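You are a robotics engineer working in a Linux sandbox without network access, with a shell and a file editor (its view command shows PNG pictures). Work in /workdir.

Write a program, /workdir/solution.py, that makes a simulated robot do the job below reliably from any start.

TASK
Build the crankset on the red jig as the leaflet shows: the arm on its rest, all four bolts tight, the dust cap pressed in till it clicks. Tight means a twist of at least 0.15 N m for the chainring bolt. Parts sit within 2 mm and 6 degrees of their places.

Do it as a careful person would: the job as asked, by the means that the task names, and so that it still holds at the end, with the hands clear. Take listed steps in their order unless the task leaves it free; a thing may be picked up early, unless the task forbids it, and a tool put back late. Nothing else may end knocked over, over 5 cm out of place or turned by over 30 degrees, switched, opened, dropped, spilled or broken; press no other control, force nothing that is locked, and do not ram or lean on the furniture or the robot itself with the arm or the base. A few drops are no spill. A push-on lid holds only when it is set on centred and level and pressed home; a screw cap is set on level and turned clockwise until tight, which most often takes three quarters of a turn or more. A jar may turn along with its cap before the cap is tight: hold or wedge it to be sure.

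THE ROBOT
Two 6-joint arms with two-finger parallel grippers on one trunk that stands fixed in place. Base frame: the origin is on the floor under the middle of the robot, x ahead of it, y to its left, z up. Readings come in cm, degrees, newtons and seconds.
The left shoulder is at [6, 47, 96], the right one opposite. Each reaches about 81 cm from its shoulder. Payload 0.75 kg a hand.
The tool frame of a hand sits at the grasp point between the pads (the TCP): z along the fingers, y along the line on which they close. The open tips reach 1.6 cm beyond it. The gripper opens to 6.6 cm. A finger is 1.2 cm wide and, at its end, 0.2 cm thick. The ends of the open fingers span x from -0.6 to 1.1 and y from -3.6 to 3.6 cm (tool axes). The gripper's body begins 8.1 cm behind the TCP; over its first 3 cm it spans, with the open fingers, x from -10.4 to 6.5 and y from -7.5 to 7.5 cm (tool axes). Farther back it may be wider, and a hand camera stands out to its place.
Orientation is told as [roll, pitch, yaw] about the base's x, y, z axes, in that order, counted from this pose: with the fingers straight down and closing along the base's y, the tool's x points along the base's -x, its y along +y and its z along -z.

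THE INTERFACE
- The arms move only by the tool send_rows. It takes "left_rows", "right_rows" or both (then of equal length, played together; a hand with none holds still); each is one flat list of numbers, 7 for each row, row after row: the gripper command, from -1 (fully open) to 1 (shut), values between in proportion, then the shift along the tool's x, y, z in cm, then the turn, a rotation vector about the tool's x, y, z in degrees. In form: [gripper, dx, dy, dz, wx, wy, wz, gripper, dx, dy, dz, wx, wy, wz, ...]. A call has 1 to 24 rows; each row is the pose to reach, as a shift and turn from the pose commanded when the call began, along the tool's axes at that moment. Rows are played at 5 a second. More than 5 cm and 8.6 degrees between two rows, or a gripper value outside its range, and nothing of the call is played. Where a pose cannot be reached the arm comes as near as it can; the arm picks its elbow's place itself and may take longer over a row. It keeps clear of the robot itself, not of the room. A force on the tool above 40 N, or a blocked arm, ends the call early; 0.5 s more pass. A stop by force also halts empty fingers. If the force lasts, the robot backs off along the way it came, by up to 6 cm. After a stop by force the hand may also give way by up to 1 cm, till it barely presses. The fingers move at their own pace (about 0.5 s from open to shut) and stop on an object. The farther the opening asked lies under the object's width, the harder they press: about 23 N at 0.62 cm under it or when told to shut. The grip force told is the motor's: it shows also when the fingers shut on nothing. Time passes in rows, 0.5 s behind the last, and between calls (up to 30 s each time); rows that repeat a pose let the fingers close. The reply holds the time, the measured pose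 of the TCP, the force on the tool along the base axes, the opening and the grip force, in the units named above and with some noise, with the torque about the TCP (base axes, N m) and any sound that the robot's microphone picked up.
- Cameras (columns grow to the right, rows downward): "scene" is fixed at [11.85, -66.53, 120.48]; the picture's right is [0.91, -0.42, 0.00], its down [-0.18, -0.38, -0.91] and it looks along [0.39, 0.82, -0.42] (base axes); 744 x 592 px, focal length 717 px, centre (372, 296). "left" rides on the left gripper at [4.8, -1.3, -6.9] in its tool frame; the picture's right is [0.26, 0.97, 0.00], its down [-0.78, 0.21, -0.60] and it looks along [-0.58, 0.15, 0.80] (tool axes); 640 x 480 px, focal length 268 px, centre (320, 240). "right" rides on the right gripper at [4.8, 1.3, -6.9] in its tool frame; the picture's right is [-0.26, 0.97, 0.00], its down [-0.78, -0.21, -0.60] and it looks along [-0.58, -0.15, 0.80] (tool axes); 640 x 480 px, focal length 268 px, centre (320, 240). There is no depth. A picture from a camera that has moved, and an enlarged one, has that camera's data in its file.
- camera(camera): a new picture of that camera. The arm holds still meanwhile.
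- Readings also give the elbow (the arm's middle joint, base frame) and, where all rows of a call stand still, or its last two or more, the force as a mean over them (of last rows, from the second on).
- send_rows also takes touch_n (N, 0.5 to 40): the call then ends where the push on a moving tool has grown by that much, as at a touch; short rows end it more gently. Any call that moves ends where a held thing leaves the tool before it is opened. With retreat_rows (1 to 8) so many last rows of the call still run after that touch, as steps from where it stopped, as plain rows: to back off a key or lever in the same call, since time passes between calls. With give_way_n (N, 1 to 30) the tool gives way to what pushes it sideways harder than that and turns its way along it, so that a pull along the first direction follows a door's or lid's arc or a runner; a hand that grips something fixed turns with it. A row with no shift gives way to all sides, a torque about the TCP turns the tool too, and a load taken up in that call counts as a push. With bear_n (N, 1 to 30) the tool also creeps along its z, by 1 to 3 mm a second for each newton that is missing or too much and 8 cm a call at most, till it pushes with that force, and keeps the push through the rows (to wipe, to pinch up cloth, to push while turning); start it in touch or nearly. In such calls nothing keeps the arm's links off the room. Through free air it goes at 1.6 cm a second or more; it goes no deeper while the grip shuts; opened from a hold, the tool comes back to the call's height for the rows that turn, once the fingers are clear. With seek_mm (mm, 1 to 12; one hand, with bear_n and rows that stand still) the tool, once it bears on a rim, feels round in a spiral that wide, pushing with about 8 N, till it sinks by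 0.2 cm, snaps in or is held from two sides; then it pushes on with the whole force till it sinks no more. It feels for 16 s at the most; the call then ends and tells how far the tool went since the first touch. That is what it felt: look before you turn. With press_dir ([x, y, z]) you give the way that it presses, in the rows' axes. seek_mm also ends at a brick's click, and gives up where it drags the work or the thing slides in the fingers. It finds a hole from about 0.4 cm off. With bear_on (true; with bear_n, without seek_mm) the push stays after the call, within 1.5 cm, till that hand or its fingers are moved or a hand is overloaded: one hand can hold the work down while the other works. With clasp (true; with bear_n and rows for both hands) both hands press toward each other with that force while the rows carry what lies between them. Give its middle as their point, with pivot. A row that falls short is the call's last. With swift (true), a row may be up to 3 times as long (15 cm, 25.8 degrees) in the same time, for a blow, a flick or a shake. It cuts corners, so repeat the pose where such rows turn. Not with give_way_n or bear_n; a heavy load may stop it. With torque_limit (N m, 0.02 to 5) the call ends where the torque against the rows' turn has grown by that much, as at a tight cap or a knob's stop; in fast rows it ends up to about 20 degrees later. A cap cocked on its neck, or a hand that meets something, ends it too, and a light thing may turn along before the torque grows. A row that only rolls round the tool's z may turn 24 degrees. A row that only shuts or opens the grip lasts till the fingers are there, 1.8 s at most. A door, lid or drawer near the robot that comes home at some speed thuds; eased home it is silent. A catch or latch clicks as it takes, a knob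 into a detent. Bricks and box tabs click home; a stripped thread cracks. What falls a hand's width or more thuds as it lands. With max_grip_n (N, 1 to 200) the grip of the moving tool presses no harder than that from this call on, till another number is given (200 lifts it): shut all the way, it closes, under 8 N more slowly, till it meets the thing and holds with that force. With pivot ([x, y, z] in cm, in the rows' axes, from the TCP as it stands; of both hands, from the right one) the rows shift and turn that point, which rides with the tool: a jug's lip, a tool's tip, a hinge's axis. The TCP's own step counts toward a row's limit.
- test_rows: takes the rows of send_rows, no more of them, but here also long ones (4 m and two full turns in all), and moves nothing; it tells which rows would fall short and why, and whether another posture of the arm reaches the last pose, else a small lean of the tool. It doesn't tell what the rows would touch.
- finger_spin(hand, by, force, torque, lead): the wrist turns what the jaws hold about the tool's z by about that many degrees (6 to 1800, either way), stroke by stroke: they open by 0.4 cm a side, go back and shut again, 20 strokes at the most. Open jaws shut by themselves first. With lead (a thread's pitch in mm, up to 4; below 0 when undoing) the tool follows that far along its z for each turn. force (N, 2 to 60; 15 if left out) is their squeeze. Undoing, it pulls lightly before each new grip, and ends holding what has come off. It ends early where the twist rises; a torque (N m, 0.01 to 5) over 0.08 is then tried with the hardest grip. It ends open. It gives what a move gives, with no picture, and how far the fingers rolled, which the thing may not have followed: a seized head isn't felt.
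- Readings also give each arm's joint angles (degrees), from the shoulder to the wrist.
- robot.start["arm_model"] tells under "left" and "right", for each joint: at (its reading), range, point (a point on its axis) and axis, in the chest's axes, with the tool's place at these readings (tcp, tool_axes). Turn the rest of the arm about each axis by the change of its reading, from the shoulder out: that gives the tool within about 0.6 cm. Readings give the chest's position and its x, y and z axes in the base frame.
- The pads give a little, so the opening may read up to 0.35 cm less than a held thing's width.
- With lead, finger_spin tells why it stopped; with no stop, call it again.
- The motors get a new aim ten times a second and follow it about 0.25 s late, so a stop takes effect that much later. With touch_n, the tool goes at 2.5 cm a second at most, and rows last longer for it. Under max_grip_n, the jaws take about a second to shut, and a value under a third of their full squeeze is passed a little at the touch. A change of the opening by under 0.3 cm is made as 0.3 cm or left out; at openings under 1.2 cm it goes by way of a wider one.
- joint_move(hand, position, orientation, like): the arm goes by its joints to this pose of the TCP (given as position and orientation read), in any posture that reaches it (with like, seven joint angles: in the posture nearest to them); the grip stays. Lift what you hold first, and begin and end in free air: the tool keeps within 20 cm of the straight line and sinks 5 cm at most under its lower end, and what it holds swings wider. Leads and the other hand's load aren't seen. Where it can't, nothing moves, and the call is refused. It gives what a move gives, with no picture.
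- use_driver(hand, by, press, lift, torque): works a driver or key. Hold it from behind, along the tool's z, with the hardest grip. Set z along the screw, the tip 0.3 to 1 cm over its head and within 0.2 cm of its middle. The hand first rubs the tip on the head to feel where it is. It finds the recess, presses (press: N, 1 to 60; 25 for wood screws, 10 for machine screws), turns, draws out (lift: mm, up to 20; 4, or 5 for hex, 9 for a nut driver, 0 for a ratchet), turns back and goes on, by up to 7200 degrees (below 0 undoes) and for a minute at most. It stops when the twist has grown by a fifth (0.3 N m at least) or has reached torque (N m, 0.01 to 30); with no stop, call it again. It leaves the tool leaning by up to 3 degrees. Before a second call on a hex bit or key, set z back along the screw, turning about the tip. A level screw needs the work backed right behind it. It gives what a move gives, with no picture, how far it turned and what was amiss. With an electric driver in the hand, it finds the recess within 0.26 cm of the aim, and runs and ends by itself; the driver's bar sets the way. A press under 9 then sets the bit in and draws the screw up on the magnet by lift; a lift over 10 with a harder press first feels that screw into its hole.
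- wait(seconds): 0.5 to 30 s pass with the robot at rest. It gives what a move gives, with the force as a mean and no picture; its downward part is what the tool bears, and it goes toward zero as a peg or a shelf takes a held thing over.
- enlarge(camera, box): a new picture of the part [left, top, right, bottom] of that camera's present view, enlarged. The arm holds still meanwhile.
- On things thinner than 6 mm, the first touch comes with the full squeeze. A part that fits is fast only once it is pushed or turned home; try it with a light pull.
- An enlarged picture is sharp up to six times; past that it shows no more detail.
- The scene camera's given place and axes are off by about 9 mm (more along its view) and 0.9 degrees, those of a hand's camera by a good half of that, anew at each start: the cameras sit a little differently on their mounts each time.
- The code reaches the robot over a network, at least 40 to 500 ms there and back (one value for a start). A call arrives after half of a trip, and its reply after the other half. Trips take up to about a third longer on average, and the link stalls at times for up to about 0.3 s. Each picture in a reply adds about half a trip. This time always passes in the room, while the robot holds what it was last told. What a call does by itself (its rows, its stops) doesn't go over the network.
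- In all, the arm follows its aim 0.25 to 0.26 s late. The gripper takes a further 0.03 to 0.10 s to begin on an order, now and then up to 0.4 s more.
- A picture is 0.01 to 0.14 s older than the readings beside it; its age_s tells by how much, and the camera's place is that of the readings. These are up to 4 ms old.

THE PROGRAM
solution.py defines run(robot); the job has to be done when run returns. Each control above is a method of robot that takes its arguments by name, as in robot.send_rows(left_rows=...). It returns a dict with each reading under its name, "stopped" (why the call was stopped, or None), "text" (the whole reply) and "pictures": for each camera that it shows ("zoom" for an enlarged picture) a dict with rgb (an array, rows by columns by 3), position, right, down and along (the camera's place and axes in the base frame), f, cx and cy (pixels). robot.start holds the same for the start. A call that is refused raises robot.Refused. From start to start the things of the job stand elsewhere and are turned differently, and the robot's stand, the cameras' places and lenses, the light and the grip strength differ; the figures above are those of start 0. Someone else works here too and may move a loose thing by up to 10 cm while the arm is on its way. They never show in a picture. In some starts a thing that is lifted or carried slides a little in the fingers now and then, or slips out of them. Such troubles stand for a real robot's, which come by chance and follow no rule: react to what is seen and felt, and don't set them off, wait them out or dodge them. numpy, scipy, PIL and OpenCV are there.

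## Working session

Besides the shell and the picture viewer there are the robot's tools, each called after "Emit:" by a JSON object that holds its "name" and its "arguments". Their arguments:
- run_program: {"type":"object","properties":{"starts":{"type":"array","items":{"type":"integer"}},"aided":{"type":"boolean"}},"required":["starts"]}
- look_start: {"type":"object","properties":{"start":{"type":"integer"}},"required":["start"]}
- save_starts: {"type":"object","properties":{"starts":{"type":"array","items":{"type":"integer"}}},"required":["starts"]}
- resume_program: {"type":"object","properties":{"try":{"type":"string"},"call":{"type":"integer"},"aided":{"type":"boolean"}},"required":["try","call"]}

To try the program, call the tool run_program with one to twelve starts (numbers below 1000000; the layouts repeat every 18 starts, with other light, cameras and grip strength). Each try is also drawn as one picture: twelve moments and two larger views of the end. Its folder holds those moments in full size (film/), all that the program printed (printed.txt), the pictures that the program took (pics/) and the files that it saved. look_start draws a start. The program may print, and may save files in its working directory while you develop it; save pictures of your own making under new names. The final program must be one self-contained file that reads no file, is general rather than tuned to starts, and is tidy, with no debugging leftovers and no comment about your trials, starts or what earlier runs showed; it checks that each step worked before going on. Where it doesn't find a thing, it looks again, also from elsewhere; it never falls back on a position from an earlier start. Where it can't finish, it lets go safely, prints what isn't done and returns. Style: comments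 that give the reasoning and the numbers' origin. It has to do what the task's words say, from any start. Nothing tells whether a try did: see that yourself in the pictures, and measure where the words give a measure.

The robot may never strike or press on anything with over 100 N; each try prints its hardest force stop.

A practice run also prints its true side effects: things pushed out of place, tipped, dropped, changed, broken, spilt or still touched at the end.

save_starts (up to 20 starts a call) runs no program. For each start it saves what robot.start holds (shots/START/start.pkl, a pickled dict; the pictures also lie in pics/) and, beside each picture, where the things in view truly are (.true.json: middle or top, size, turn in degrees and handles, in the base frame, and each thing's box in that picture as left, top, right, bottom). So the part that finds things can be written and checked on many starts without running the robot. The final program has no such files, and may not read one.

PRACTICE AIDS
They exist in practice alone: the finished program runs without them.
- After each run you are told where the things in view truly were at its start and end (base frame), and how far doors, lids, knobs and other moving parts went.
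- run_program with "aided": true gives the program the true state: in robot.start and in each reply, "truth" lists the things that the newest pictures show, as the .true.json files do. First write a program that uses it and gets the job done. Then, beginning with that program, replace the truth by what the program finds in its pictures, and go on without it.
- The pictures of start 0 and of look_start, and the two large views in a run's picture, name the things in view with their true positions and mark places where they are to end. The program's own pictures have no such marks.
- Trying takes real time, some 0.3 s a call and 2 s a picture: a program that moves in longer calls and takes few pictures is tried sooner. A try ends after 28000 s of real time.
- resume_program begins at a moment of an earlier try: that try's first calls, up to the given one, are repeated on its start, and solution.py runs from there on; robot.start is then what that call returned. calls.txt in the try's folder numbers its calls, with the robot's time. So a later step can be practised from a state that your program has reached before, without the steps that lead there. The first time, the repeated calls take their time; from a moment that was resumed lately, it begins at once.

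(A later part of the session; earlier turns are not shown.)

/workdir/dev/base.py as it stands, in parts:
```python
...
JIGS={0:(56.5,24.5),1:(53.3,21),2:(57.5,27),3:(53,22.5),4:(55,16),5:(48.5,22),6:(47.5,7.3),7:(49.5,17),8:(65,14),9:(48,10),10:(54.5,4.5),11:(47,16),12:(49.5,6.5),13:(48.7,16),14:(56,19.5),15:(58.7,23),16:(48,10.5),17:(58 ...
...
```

```bash
cd /workdir; cat > dev/sheet.py <<'EOF'
import sys,cv2,numpy as np,glob
def sheet(files,out,cols=3,w=640,label=True):
    ims=[]
    for f in files:
        im=cv2.imread(f) if isinstance(f,str) else f
        im=cv2.resize(im,(w,w*3//4),interpolation=cv2.INTER_AREA)
        if label and isinstance(f,str): cv2.putText(im,f.split('/')[-1][:-4],(4,14),0,.5,(0,255,255),1)
        ims.append(im)
    while len(ims)%cols: ims.append(np.zeros_like(ims[0]))
    cv2.imwrite(out,np.vstack([np.hstack(ims[i:i+cols]) for i in range(0,len(ims),cols)]))
if __name__=='__main__': sheet(sys.argv[4:],sys.argv[1],int(sys.argv[2]),int(sys.argv[3]))
EOF
ls runs/004_start0/pics/*.png | xargs -n1 basename | tr '\n' ' '; python3 dev/sheet.py /tmp/a.png 3 640 runs/004_start0/pics/*zoom.png;  python3 dev/sheet.py /tmp/b.png 5 380 $(ls runs/004_start0/pics/*left.png | tail -n +2)
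```

```text
000_left.png 000_right.png 000_scene.png 002_left.png 004_left.png 007_left.png 009_left.png 012_left.png 014_left.png 017_left.png 019_left.png 022_left.png 024_left.png 027_left.png 029_left.png 032_left.png 034_left.png 036_left.png 039_left.png 041_left.png 044_left.png 046_left.png 048_left.png 049_zoom.png 053_left.png 054_zoom.png 057_left.png 058_zoom.png 061_left.png 062_zoom.png 065_left.png 066_zoom.png 071_right.png 073_right.png 076_right.png 078_right.png 081_right.png 083_right.png 085_right.png 089_right.png 090_zoom.png 095_right.png 096_zoom.png 101_right.png 102_zoom.png 107_right.png 108_zoom.png 111_right.png 114_right.png 116_right.png 118_right.png 
```

View /tmp/a.png

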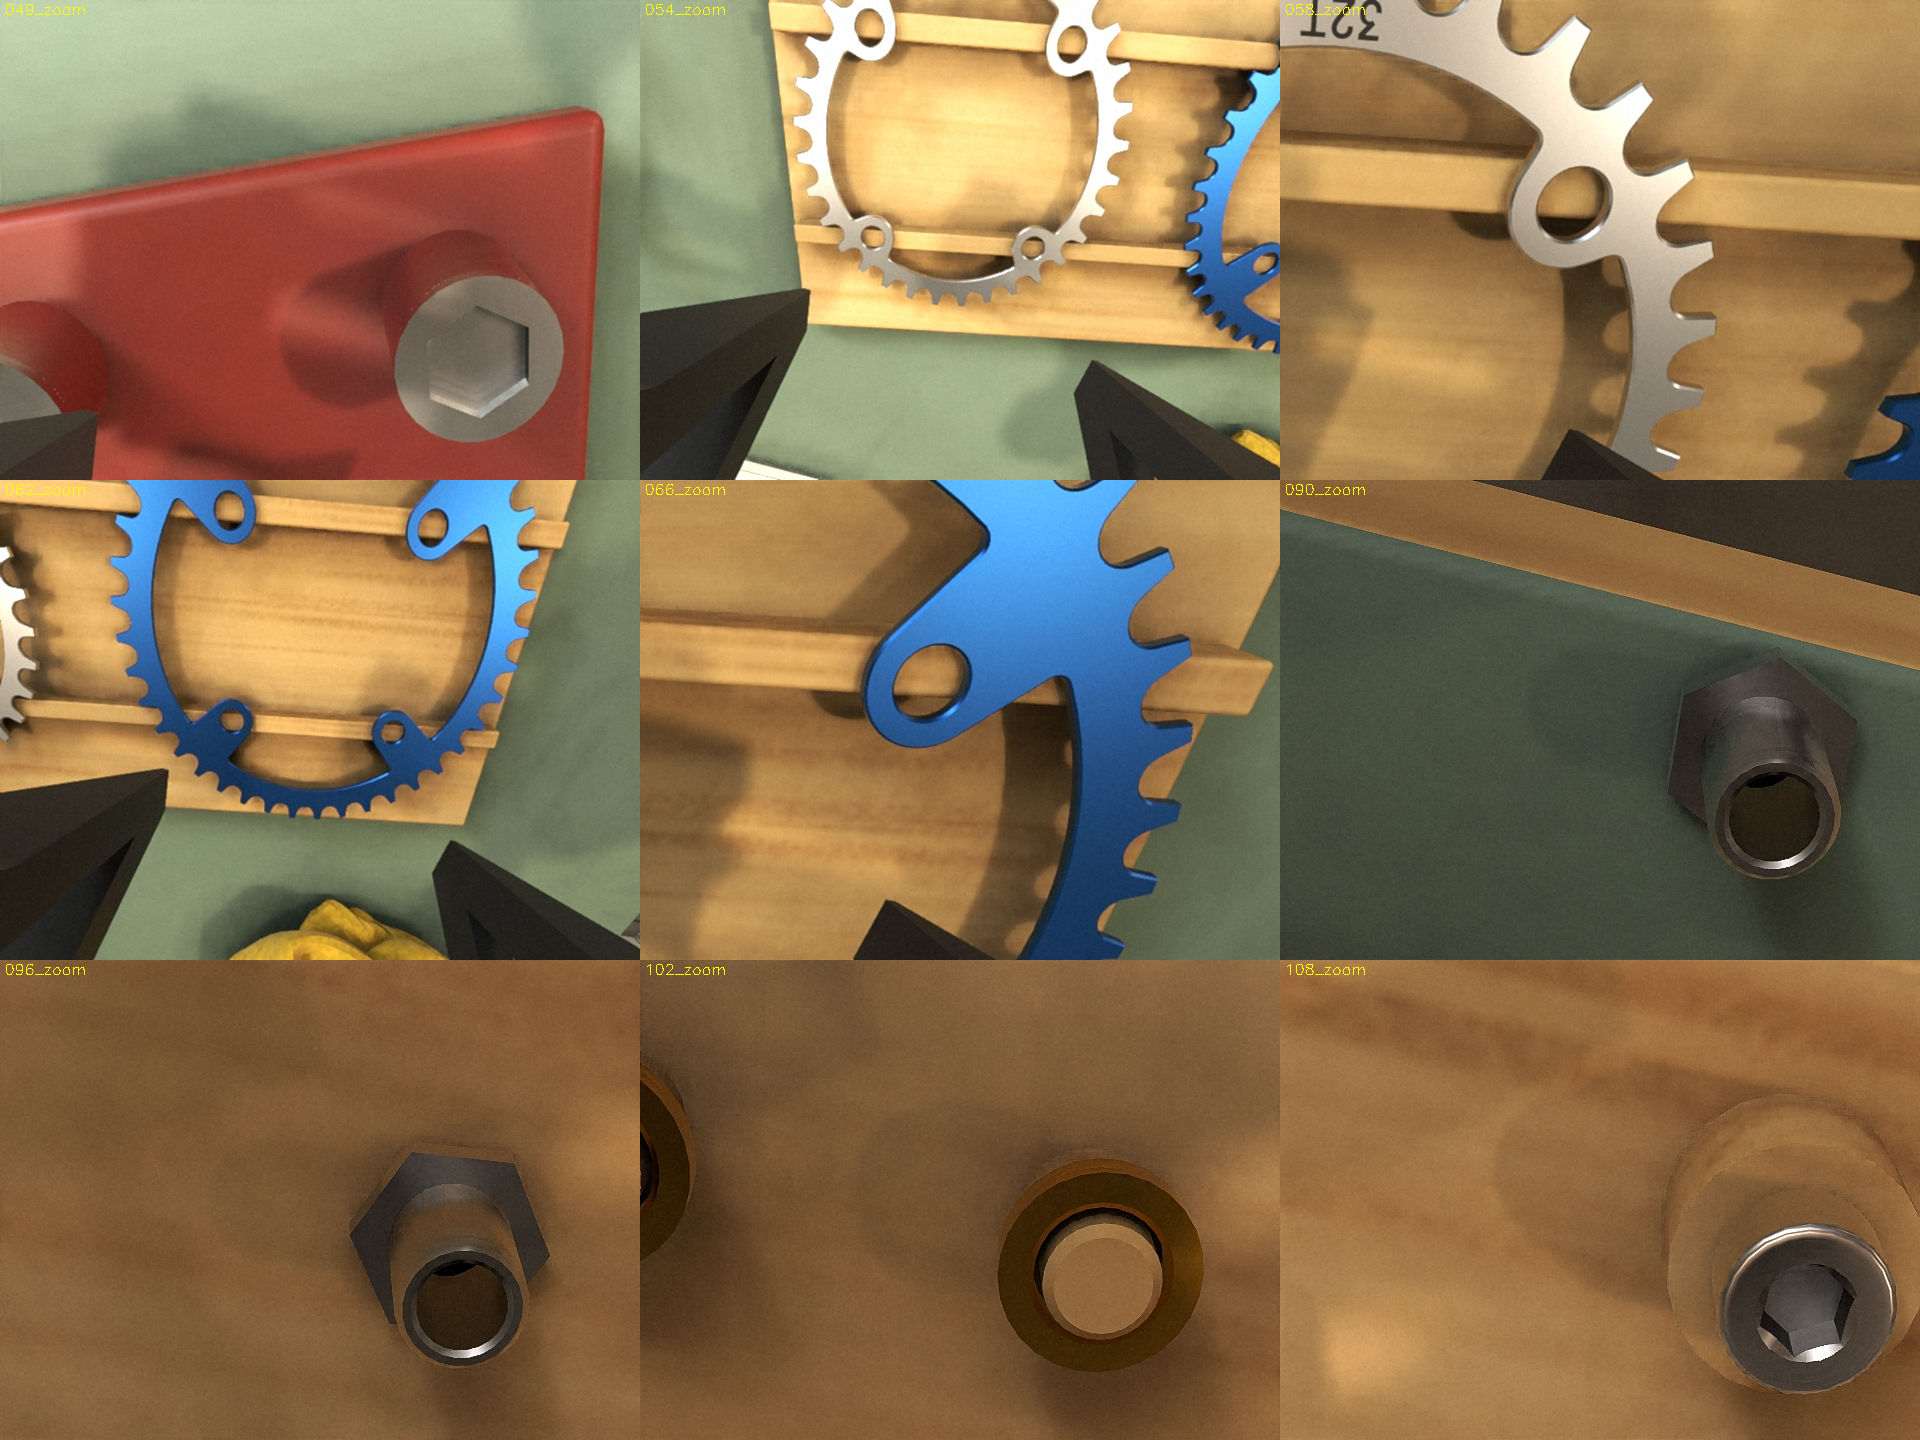

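View /tmp/b.png

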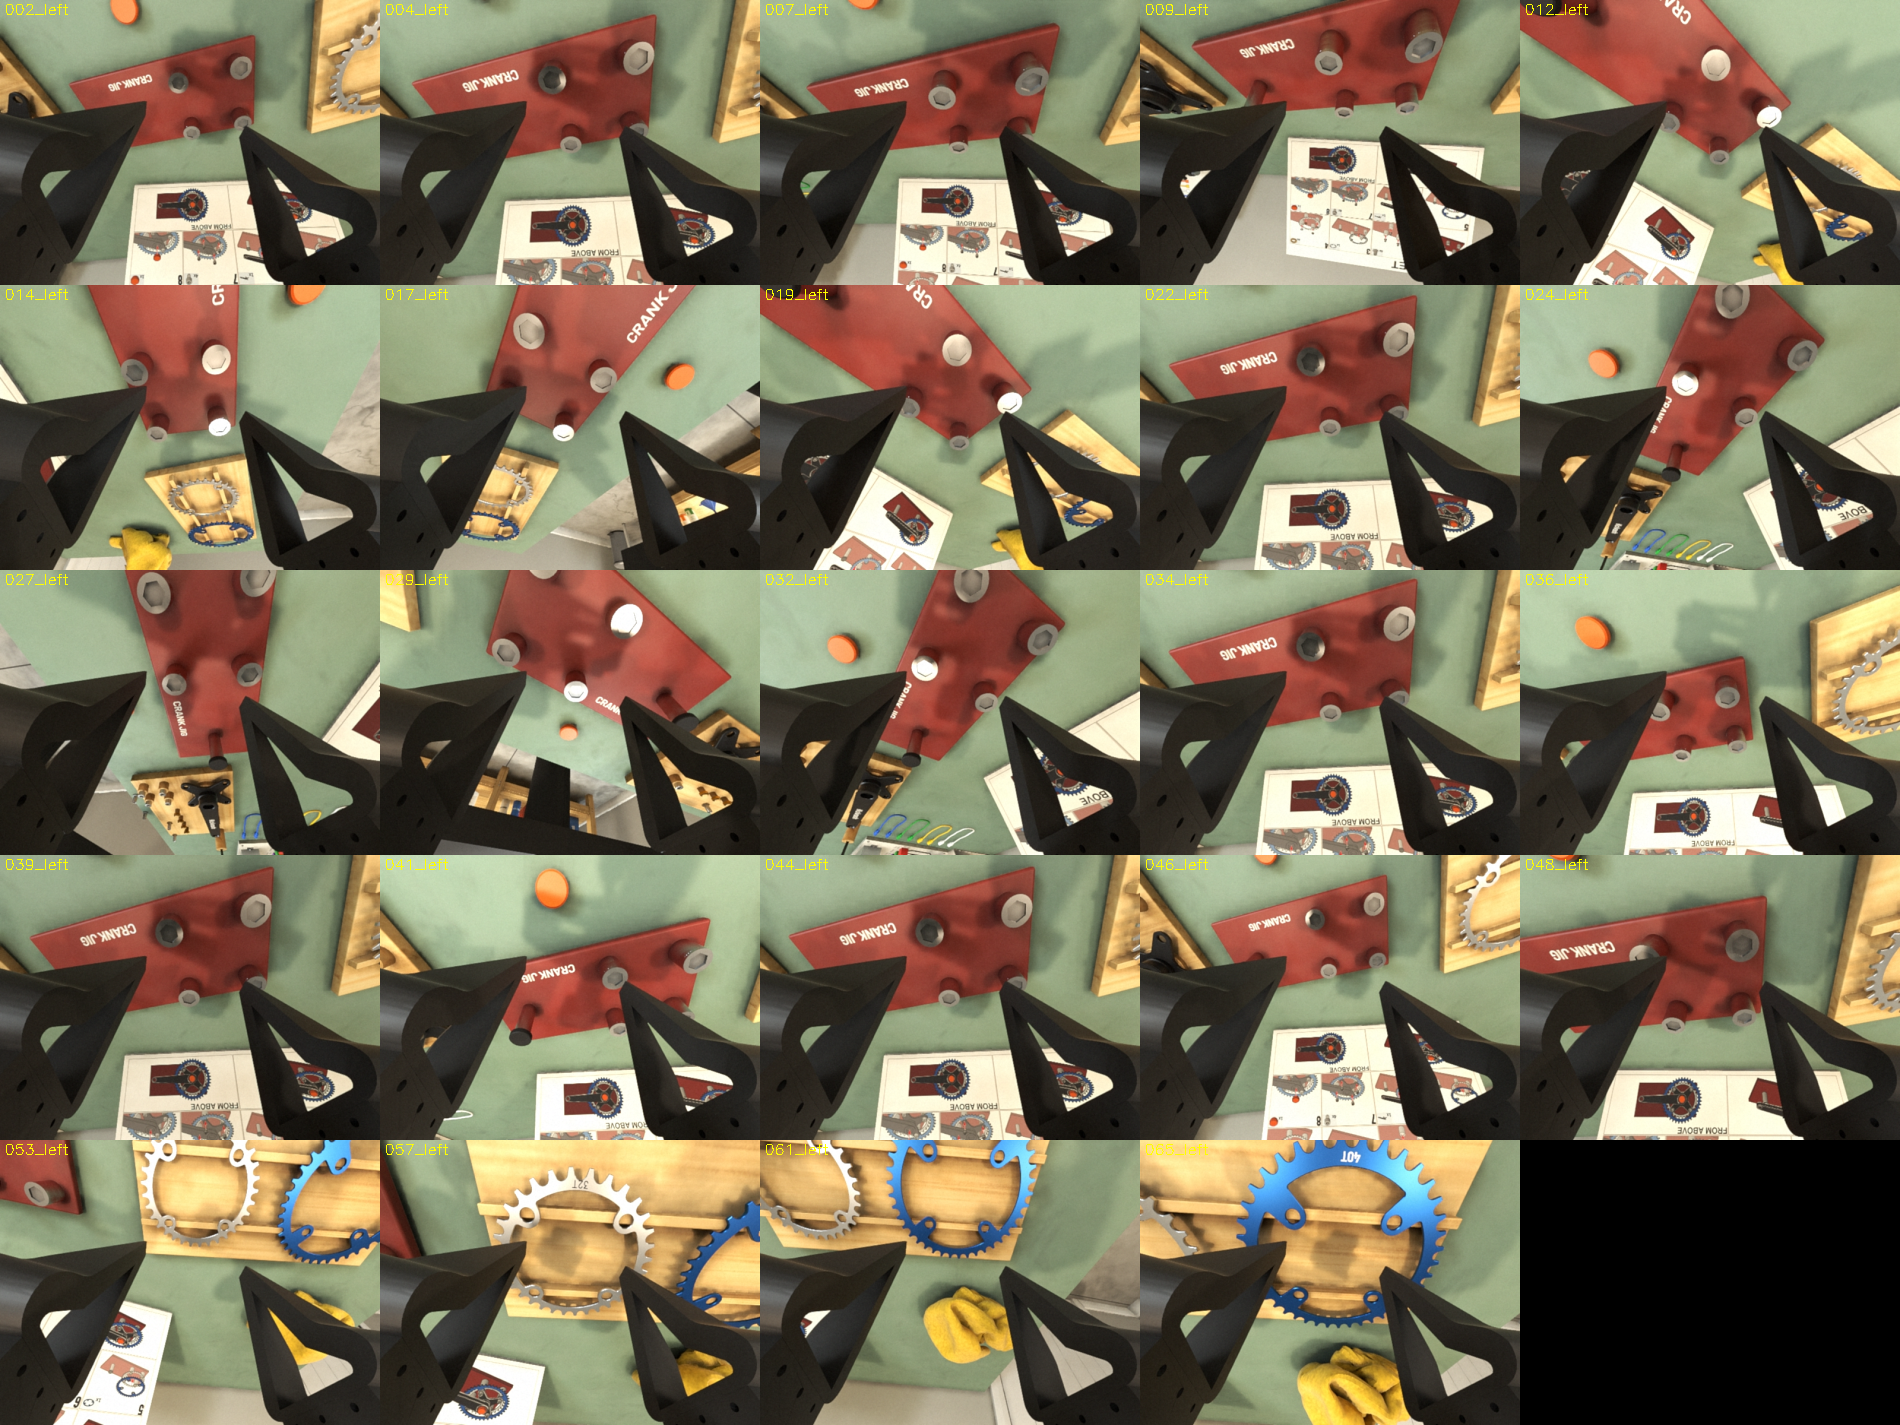

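```bash
cd /workdir; P=runs/004_start0/pics; python3 - <<'EOF'
import cv2,numpy as np
P='runs/004_start0/pics/'
ims=[cv2.imread(P+f'{i}_right.png') for i in ('071','114','111','116','118','085')]
ims=[(255*(im/255.)**0.55).astype('u1') for im in ims]
cv2.imwrite('/tmp/a.png',np.vstack([np.hstack(ims[:3]),np.hstack(ims[3:])]))
EOF
python3 dev/sheet.py /tmp/b.png 2 900 runs/004_start0/film/0[3579]*.png
```

```text
(no output)
```

View /tmp/a.png

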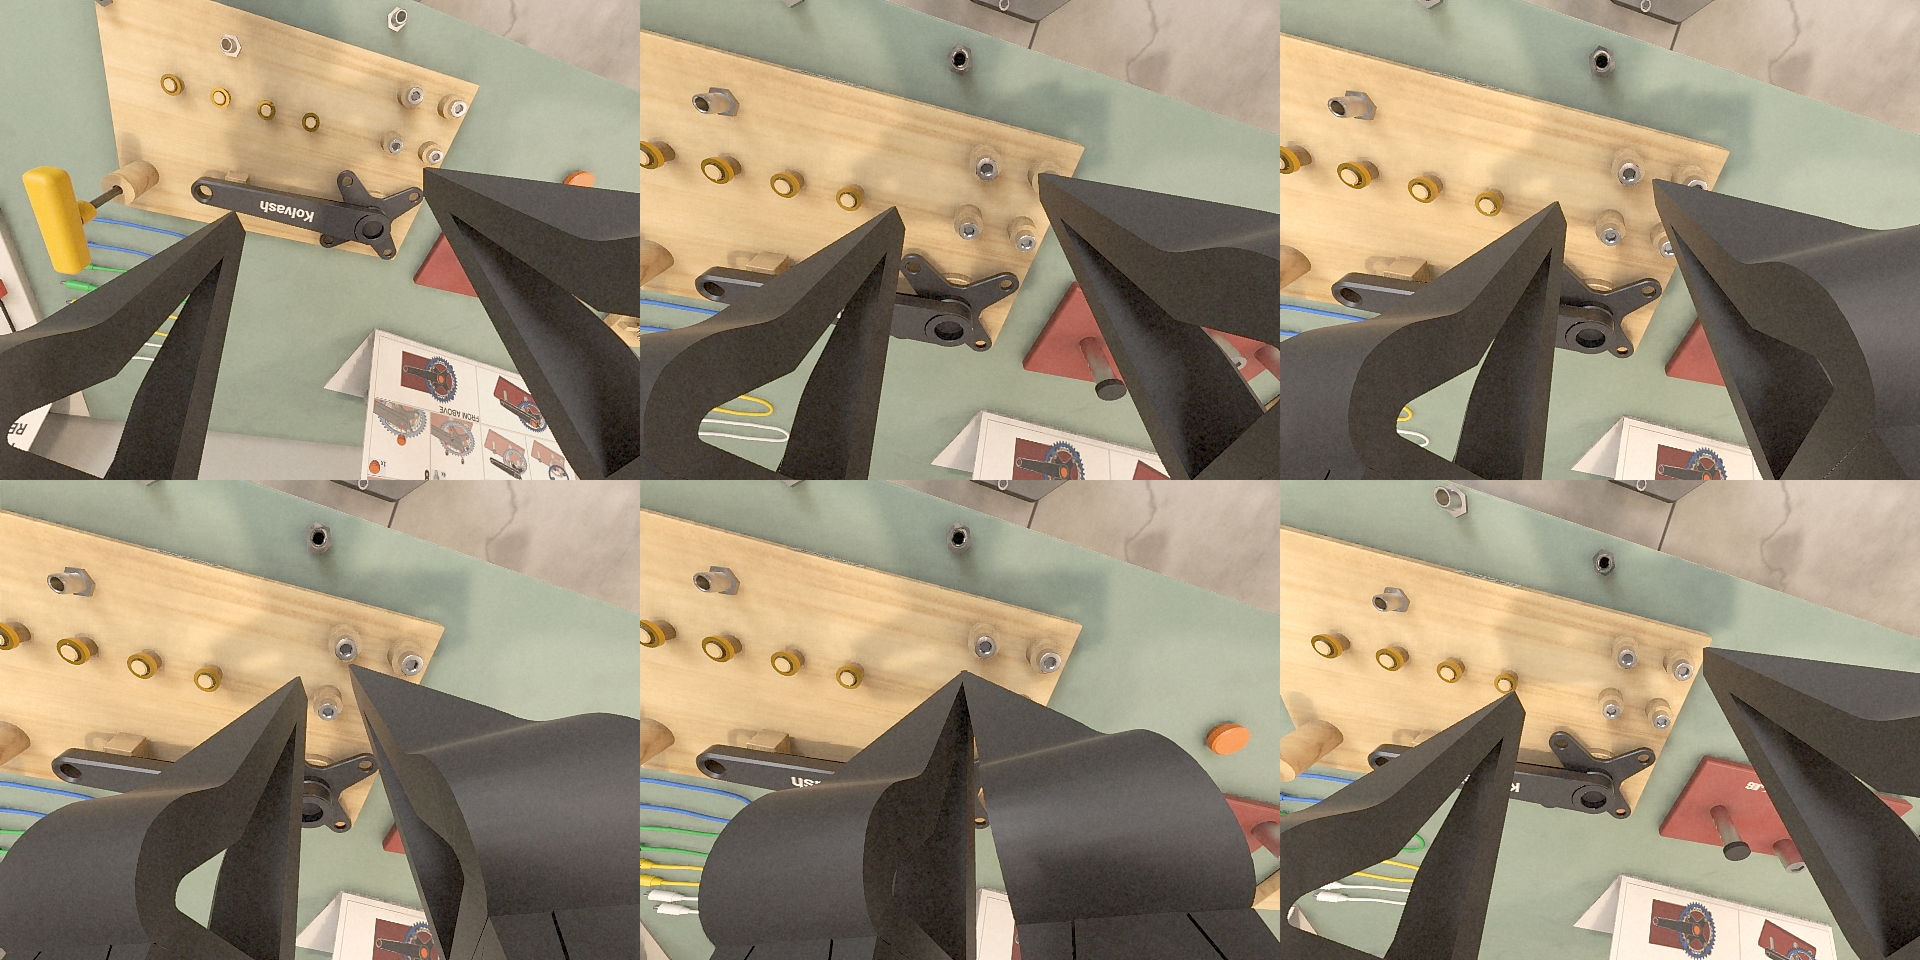

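View /tmp/b.png

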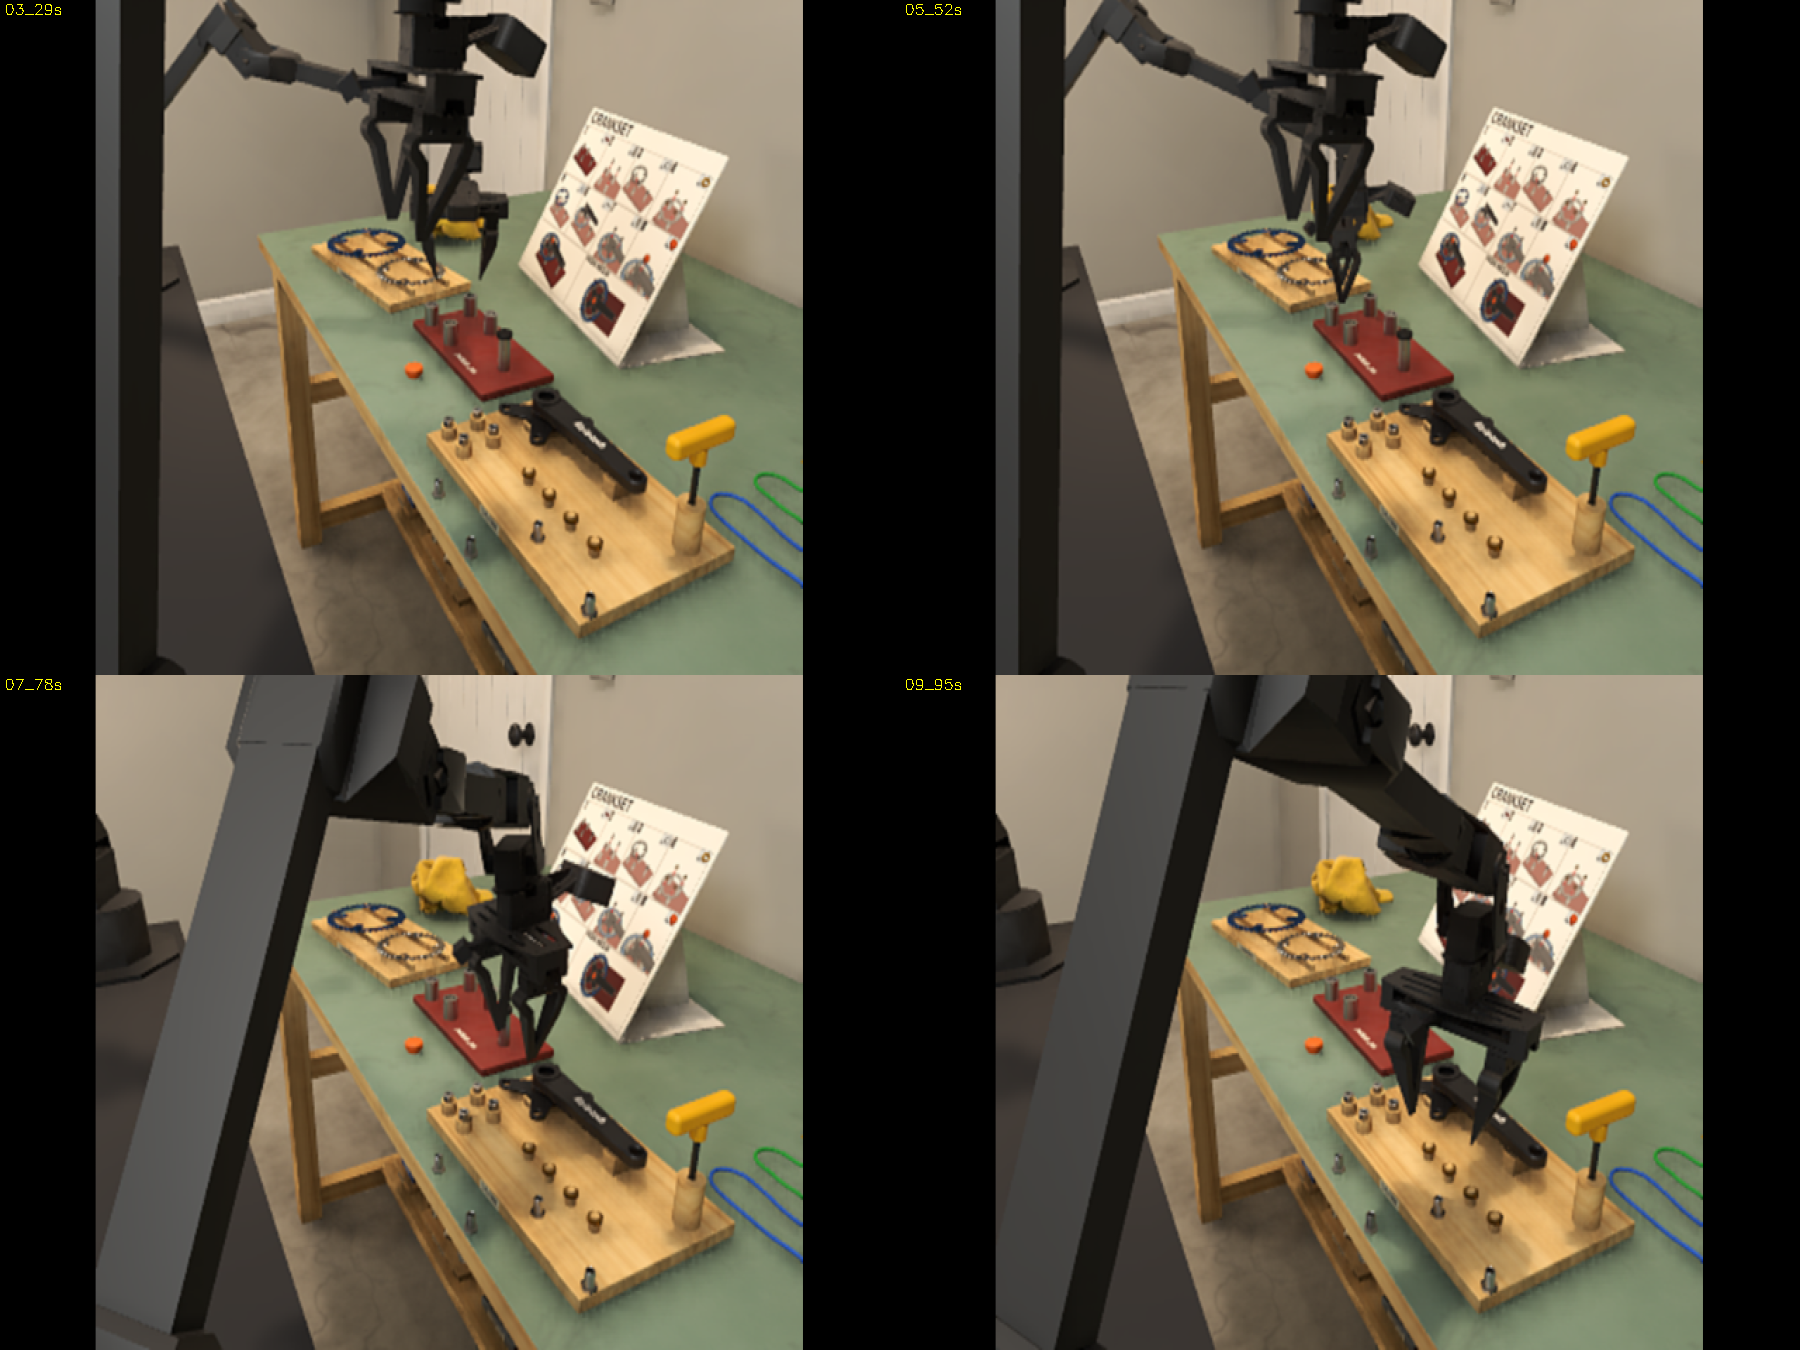

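```bash
cd /workdir
cat > dev/vis.py <<'EOF'
import numpy as np, cv2, pickle
from scipy.spatial.transform import Rotation as Rot
from scipy.optimize import least_squares
from scipy.ndimage import map_coordinates
def T(R=None,t=(0,0,0)):
    M=np.eye(4); M[:3,3]=t
    if R is not None: M[:3,:3]=R
    return M
def expT(v): return T(Rot.from_rotvec(v[3:6],degrees=True).as_matrix(),v[:3])
def logT(M): return np.r_[M[:3,3],Rot.from_matrix(M[:3,:3]).as_rotvec(degrees=True)]
def flat(x,y,z,yaw): return expT(np.array([x,y,z,0,0,yaw],float))
inv=np.linalg.inv
def ap(M,P): return np.asarray(P)@M[:3,:3].T+M[:3,3]
def camT(p):
    R=np.array([p['right'],p['down'],p['along']]).T; u,s,v=np.linalg.svd(R)
    return T(u@v,p['position'])
def pix(p,Pc): return np.stack([p['cx']+p['f']*Pc[...,0]/Pc[...,2],p['cy']+p['f']*Pc[...,1]/Pc[...,2]],-1)-0.5
def circle(c,r,n=40,a0=0,a1=360):
    a=np.radians(a0+(np.arange(n)+.5)*(a1-a0)/n); z=0*a
    return np.c_[np.array(c)+r*np.c_[np.cos(a),np.sin(a),z],np.c_[-np.sin(a),np.cos(a),z]]
def line(a,b,n,m=0.1):
    a,b=np.array(a,float),np.array(b,float); t=np.linspace(m,1-m,n)[:,None]
    return np.c_[a+t*(b-a),np.tile((b-a)/np.linalg.norm(b-a),(n,1))]
def poly(P,n,m=.1): return np.vstack([line(P[i],P[(i+1)%len(P)],n,m) for i in range(len(P))])
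def hexagon(c,af,a0,n=5):
    a=np.radians(a0+60*np.arange(6)); return poly(np.array(c)+af/np.sqrt(3)*np.c_[np.cos(a),np.sin(a),0*a],n,.15)
def prep(p,s=.7):
    if 'im' not in p: p['im']=cv2.GaussianBlur(np.sqrt(p['rgb'].astype('f4')/255),(0,0),s)
    return p['im']
def project(p,M,E):
    Pc=ap(M,E[:,:3]); u=pix(p,Pc); d=pix(p,ap(M,E[:,:3]+.01*E[:,3:6]))-u
    d/=np.linalg.norm(d,axis=1)[:,None]+1e-12
    return u,np.c_[d[:,1],-d[:,0]],Pc[:,2]
def sample(im,U): return cv2.remap(im,U[...,0].astype('f4'),U[...,1].astype('f4'),cv2.INTER_LINEAR,borderMode=cv2.BORDER_REPLICATE)
def search(p,u,n,w,mask=None,thr=.012,kind=None):
    im=prep(p) if kind is None else kind
    s=np.arange(-w-1,w+1.01,.5); U=u[:,None]+n[:,None]*s[None,:,None]
    v=sample(im,U); g=v[:,4:]-v[:,:-4]
    g=np.linalg.norm(g,axis=2)/2 if g.ndim==3 else np.maximum(g,0)/2
    s=s[2:-2]; k=np.argmax((g*np.exp(-.5*(s/w)**2))[:,1:-1],1)+1; i=np.arange(len(u))
    a,b,c=g[i,k-1],g[i,k],g[i,k+1]
    off=s[k]+.5*np.clip(.5*(a-c)/np.minimum(a-2*b+c,-1e-9),-1,1)
    q=u+n*off[:,None]; H,W=im.shape[:2]
    ok=(b>thr)&(b>=a)&(b>=c)&(q[:,0]>2)&(q[:,1]>2)&(q[:,0]<W-3)&(q[:,1]<H-3)
    if mask is not None: ok&=sample(mask,q[:,None])[:,0]<.01
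    return q,ok,b
def draw(p,M,E,k=2,col=(0,255,255),im=None):
    if im is None: im=cv2.resize(np.ascontiguousarray(p['rgb'][...,::-1]),None,fx=k,fy=k,interpolation=cv2.INTER_CUBIC)
    u,n,z=project(p,M,E)
    for a,zz in zip(u,z):
        if zz>0 and np.abs(a).max()<3000: cv2.circle(im,(int(((a[0]+.5)*k-.5)*16),int(((a[1]+.5)*k-.5)*16)),12,col,-1,cv2.LINE_AA,4)
    return im
def topview(p,Mco,x0,x1,y0,y1,z,s):
    X,Y=np.meshgrid(np.arange(x0,x1,1/s),np.arange(y1,y0,-1/s))
    return sample(np.ascontiguousarray(p['rgb'][...,::-1]),pix(p,ap(Mco,np.stack([X,Y,0*X+z],-1))))
def load(d):
    out=[];last=None
    for n,k,r in pickle.load(open(d+'/log.pkl','rb')):
        if 'left_position' in r: last=r
        for c,p in r['pictures'].items():
            p=dict(p); p['cam']=k.get('camera',c); p['zoom']=c=='zoom'; p['read']=last; p['truth']=r.get('truth'); p['call']=n
            for q in('position','right','down','along'): p[q]=np.array(p[q])
            out.append(p)
    return out
EOF
python3 - <<'EOF'
import sys; sys.path.insert(0,'dev')
from vis import *
P=[p for p in load('runs/004_start0') if p['cam']=='left'][1:]
print([ (p['f'],p['cx'],p['cy'],p['rgb'].shape) for p in P if p['zoom']][:2])
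o=[topview(P[i],inv(camT(P[i])),45,68,2,36,z,25) for i,z in((0,75.2),(10,75.2),(0,78),(10,78))]
cv2.imwrite('/tmp/a.png',np.hstack(o[:3]))
EOF
```

```text
[(803.1, 315.5, 621.0, (480, 640, 3)), (454.4, 293.7, 407.4, (480, 640, 3))]
```

View /tmp/a.png

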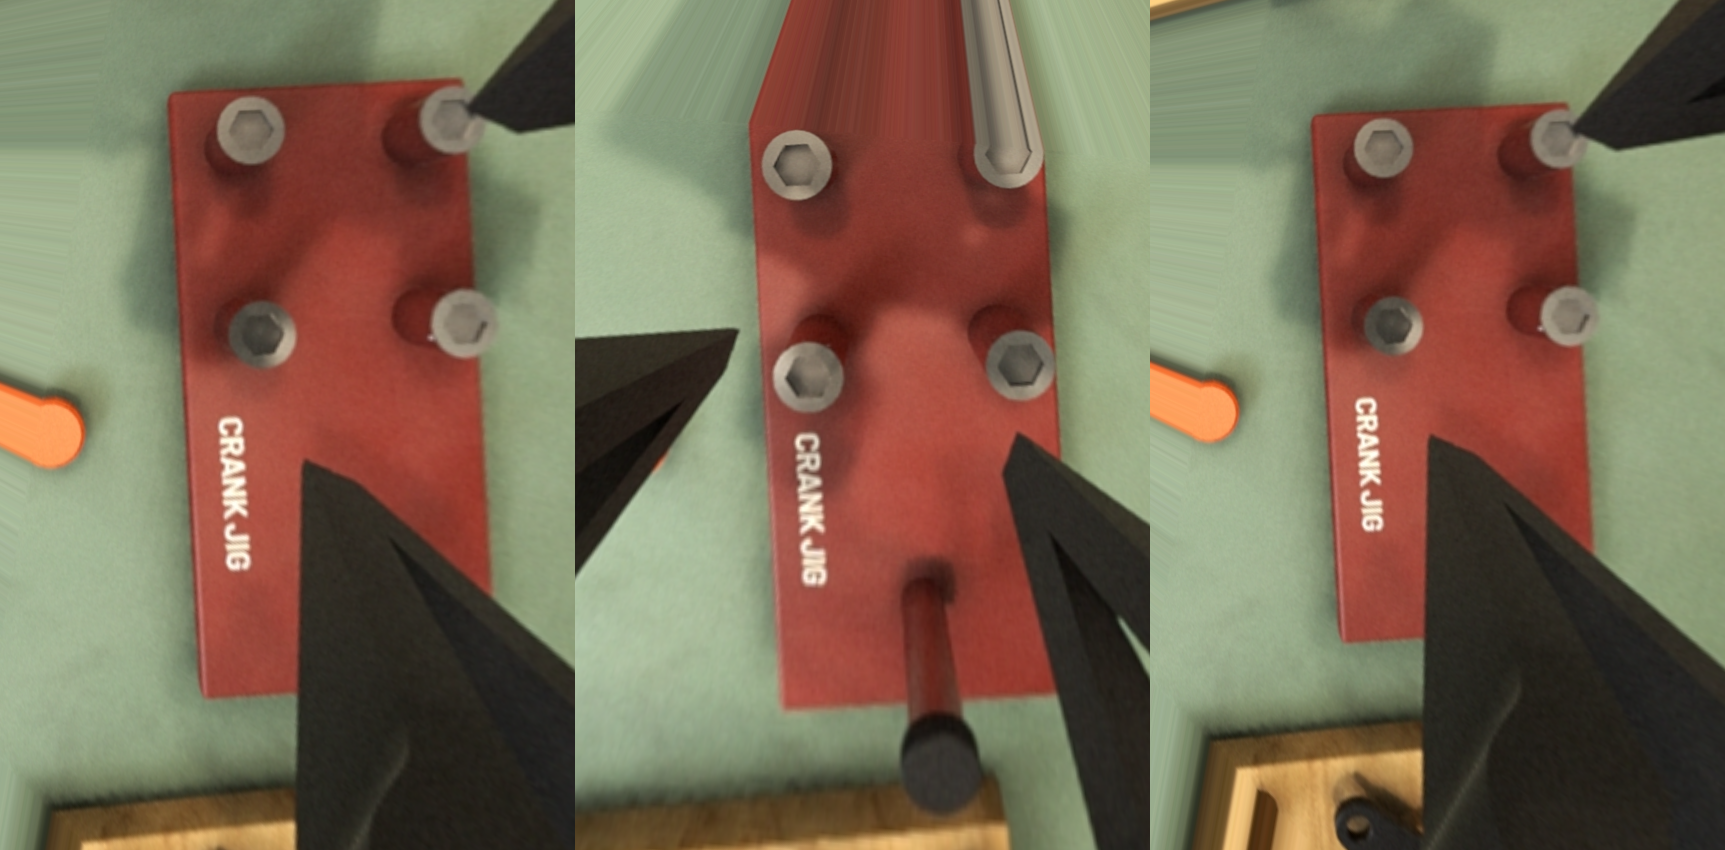

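```bash
cd /workdir; cat > dev/fitjig.py <<'EOF'
import sys; sys.path.insert(0,'dev')
from vis import *
from base import JIGS
sh=dict(x0=-6.,x1=18.,w=6.,zp=1.1,zt=4.2,r=1.2,af=1.46,rx=13.5,rz=7.,rr=1.2)
def plate(s): return poly([(s['x0'],-s['w'],s['zp']),(s['x1'],-s['w'],s['zp']),(s['x1'],s['w'],s['zp']),(s['x0'],s['w'],s['zp'])],25,.03)
h=5.2/2**.5
PO=[(h,h),(-h,h),(-h,-h),(h,-h)]
def posts(s): return np.vstack([circle((x,y,s['zt']),s['r'],36) for x,y in PO])
def hexes(s): return np.vstack([hexagon((x,y,s['zt']),s['af'],30,4) for x,y in PO])
def rest(s): return circle((s['rx'],0,s['rz']),s['rr'],30)
def fit(p,M,E,ws,mask,kind=None,M0=None,prior=(3,3,1.5,5,5,5),thr=.012):
    M0=M if M0 is None else M0
    for w in ws:
        u,n,z=project(p,M,E); q,ok,b=search(p,u,n,w,mask,thr,kind); ok&=z>1
        def res(v):
            Mv=M@expT(v)
            r=((pix(p,ap(Mv,E[ok,:3]))-q[ok])*n[ok]).sum(1)
            return np.r_[r/max(.3,w/5),logT(inv(M0)@Mv)/prior]
        s=least_squares(res,np.zeros(6),loss='cauchy'); M=M@expT(s.x)
    return M,ok,q,n,s.fun[:-6]*max(.3,w/5)
if __name__=='__main__':
  out={}
  for k in (0,5,7,13):
    A=[p for p in load(f'runs/004_start{k}') if p['cam']=='left' and not p['zoom']]
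    mx=np.percentile([p['rgb'].max(2) for p in A],70,axis=0)
    mask=cv2.dilate((mx<95).astype('f4'),np.ones((7,7)))
    V=[]
    for p in A[1:20]:
        im=prep(p); red=(im[...,0]-im[...,1])/(im[...,0]+im[...,1]+.1); red=np.clip(red,0,.2)*((im[...,1]-im[...,2])<.06)
        red=cv2.GaussianBlur(red.astype('f4'),(0,0),1)
        M0=inv(camT(p))@flat(*JIGS[k],74,-90)
        M,*_=fit(p,M0,plate(sh),[50,40,30,20,12,8,5,3],mask,kind=-red if 0 else red,M0=M0,thr=.01)
        M,ok,q,n,r=fit(p,M,np.vstack([plate(sh),posts(sh)]),[8,6,4,3,2],mask,M0=M0)
        V.append([p,M,mask])
    out[k]=V
  V=[v for k in out for v in out[k]]
  keys=list(sh)
  def model(s): return np.vstack([plate(s),posts(s),hexes(s),rest(s)])
  for it,w in enumerate([12,8,5,3,2,2,2]):
    E=model(sh); H=np.zeros((len(keys),)*2); g=np.zeros(len(keys))
    for v in V:
        p,M,mask=v
        M,ok,q,n,r=fit(p,M,E[:-30],[min(w,4),2],mask); v[1]=M
        u,n,z=project(p,M,E); q,ok,b=search(p,u,n,2,mask); q2,ok2,b=search(p,u,n,w,mask); q[-30:]=q2[-30:]; ok[-30:]=ok2[-30:]; ok&=z>1
        f=lambda M,E:((pix(p,ap(M,E[ok,:3]))-q[ok])*n[ok]).sum(1)
        r=f(M,E); sc=np.where(np.arange(len(E))>=len(E)-30,w/4,.4)[ok]; W=1/(1+(r/sc)**2)
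        Jp=np.array([(f(M@expT(np.eye(6)[i]*1e-3),E)-r)/1e-3 for i in range(6)]).T
        Js=np.array([(f(M,model({**sh,kk:sh[kk]+1e-3}))-r)/1e-3 for kk in keys]).T
        Js=Js-Jp@np.linalg.solve(Jp.T@(W[:,None]*Jp),Jp.T@(W[:,None]*Js))
        H+=Js.T@(W[:,None]*Js); g+=Js.T@(W*r)
    d=-np.linalg.solve(H,g)
    for kk,x in zip(keys,d): sh[kk]+=x*1.5
    print({a:round(float(b),3) for a,b in sh.items()})
  pickle.dump({k:[(dict((a,b) for a,b in p.items() if a not in('im','rgb')),M) for p,M,m in out[k]] for k in out},open('dev/jigposes.pkl','wb'))
  from sheet import sheet
  sheet([draw(p,M,model(sh),1.5) for p,M,m in V[::5]],'/tmp/a.png',4,480)
EOF
python3 dev/fitjig.py
```

```text
{'x0': -6.039, 'x1': 18.205, 'w': 6.031, 'zp': -23.719, 'zt': -20.566, 'r': 1.206, 'af': 1.446, 'rx': 13.662, 'rz': -17.937, 'rr': 1.199}Traceback (most recent call last):
  File "/workdir/dev/fitjig.py", line 49, in <module>
    Js=Js-Jp@np.linalg.solve(Jp.T@(W[:,None]*Jp),Jp.T@(W[:,None]*Js))
             ~~~~~~~~~~~~~~~^^^^^^^^^^^^^^^^^^^^^^^^^^^^^^^^^^^^^^^^^
    r = gufunc(a, b, signature=signature)
    raise LinAlgError("Singular matrix")
numpy.linalg.LinAlgError: Singular matrix
```

View /tmp/a.png

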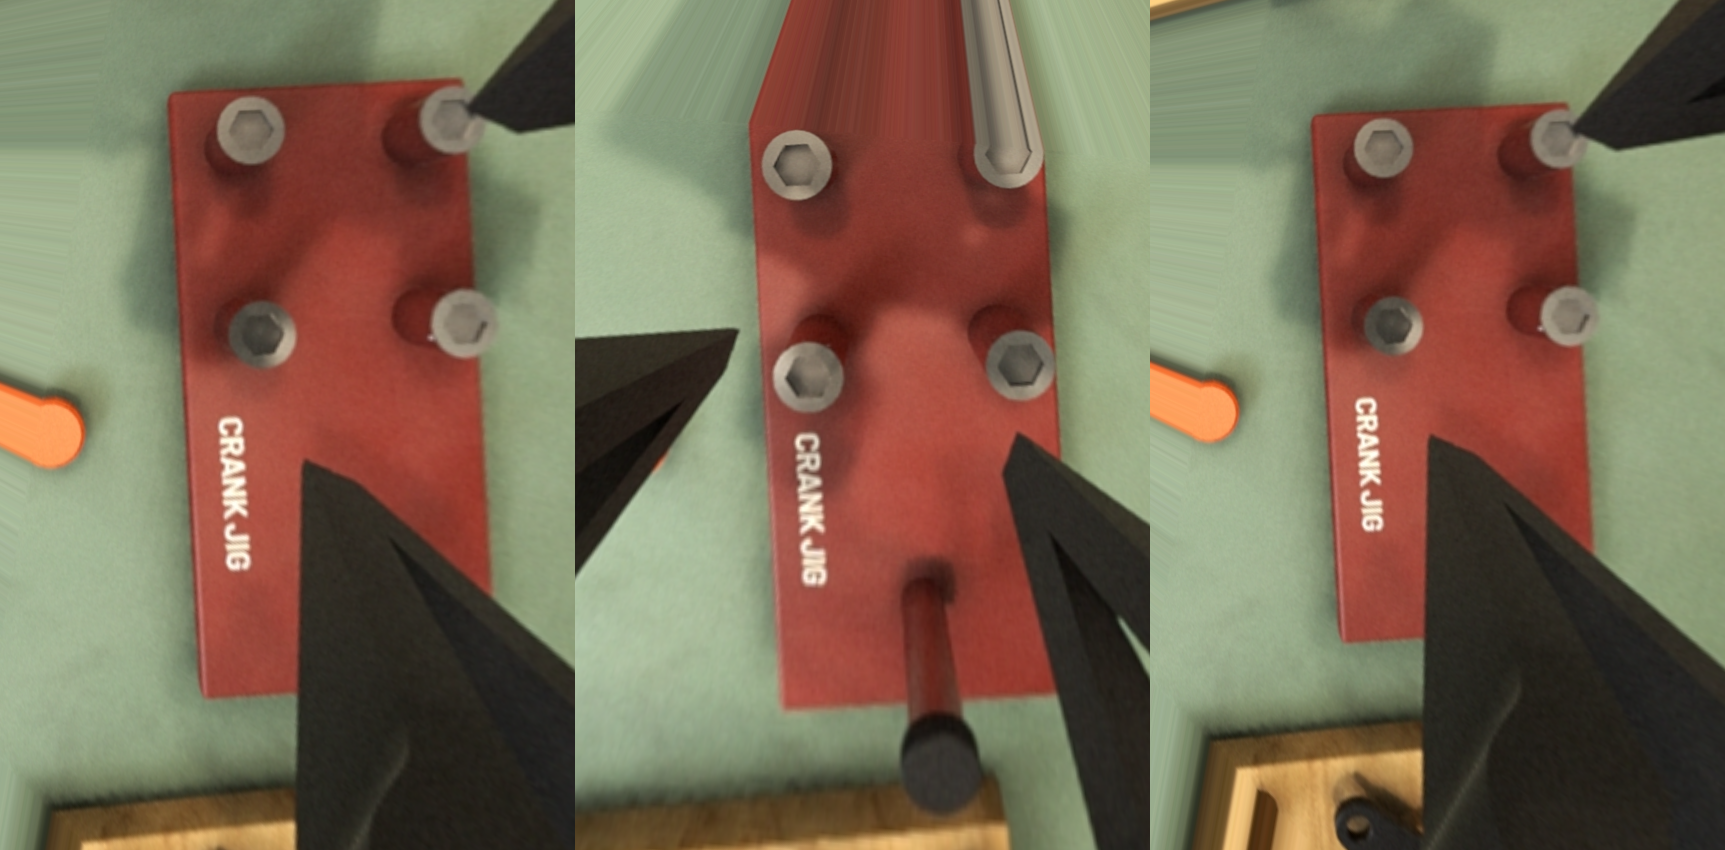

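```bash
cd /workdir; sed -i "s/keys=list(sh)/keys=[k for k in sh if k!='zt']/" dev/fitjig.py; python3 dev/fitjig.py
```

```text
{'x0': -6.039, 'x1': 18.205, 'w': 6.031, 'zp': 1.047, 'zt': 4.2, 'r': 1.206, 'af': 1.446, 'rx': 13.662, 'rz': 6.829, 'rr': 1.199}
{'x0': -6.07, 'x1': 18.362, 'w': 6.059, 'zp': 1.01, 'zt': 4.2, 'r': 1.209, 'af': 1.442, 'rx': 13.844, 'rz': 6.683, 'rr': 1.238}
{'x0': -6.085, 'x1': 18.447, 'w': 6.074, 'zp': 1.016, 'zt': 4.2, 'r': 1.21, 'af': 1.44, 'rx': 13.941, 'rz': 6.641, 'rr': 1.248}
{'x0': -6.085, 'x1': 18.503, 'w': 6.083, 'zp': 1.032, 'zt': 4.2, 'r': 1.21, 'af': 1.439, 'rx': 13.945, 'rz': 6.663, 'rr': 1.258}
{'x0': -6.083, 'x1': 18.546, 'w': 6.089, 'zp': 1.055, 'zt': 4.2, 'r': 1.21, 'af': 1.439, 'rx': 13.959, 'rz': 6.675, 'rr': 1.261}
{'x0': -6.077, 'x1': 18.59, 'w': 6.094, 'zp': 1.082, 'zt': 4.2, 'r': 1.21, 'af': 1.439, 'rx': 13.969, 'rz': 6.686, 'rr': 1.269}
{'x0': -6.071, 'x1': 18.645, 'w': 6.098, 'zp': 1.115, 'zt': 4.2, 'r': 1.21, 'af': 1.439, 'rx': 13.993, 'rz': 6.694, 'rr': 1.282}
```

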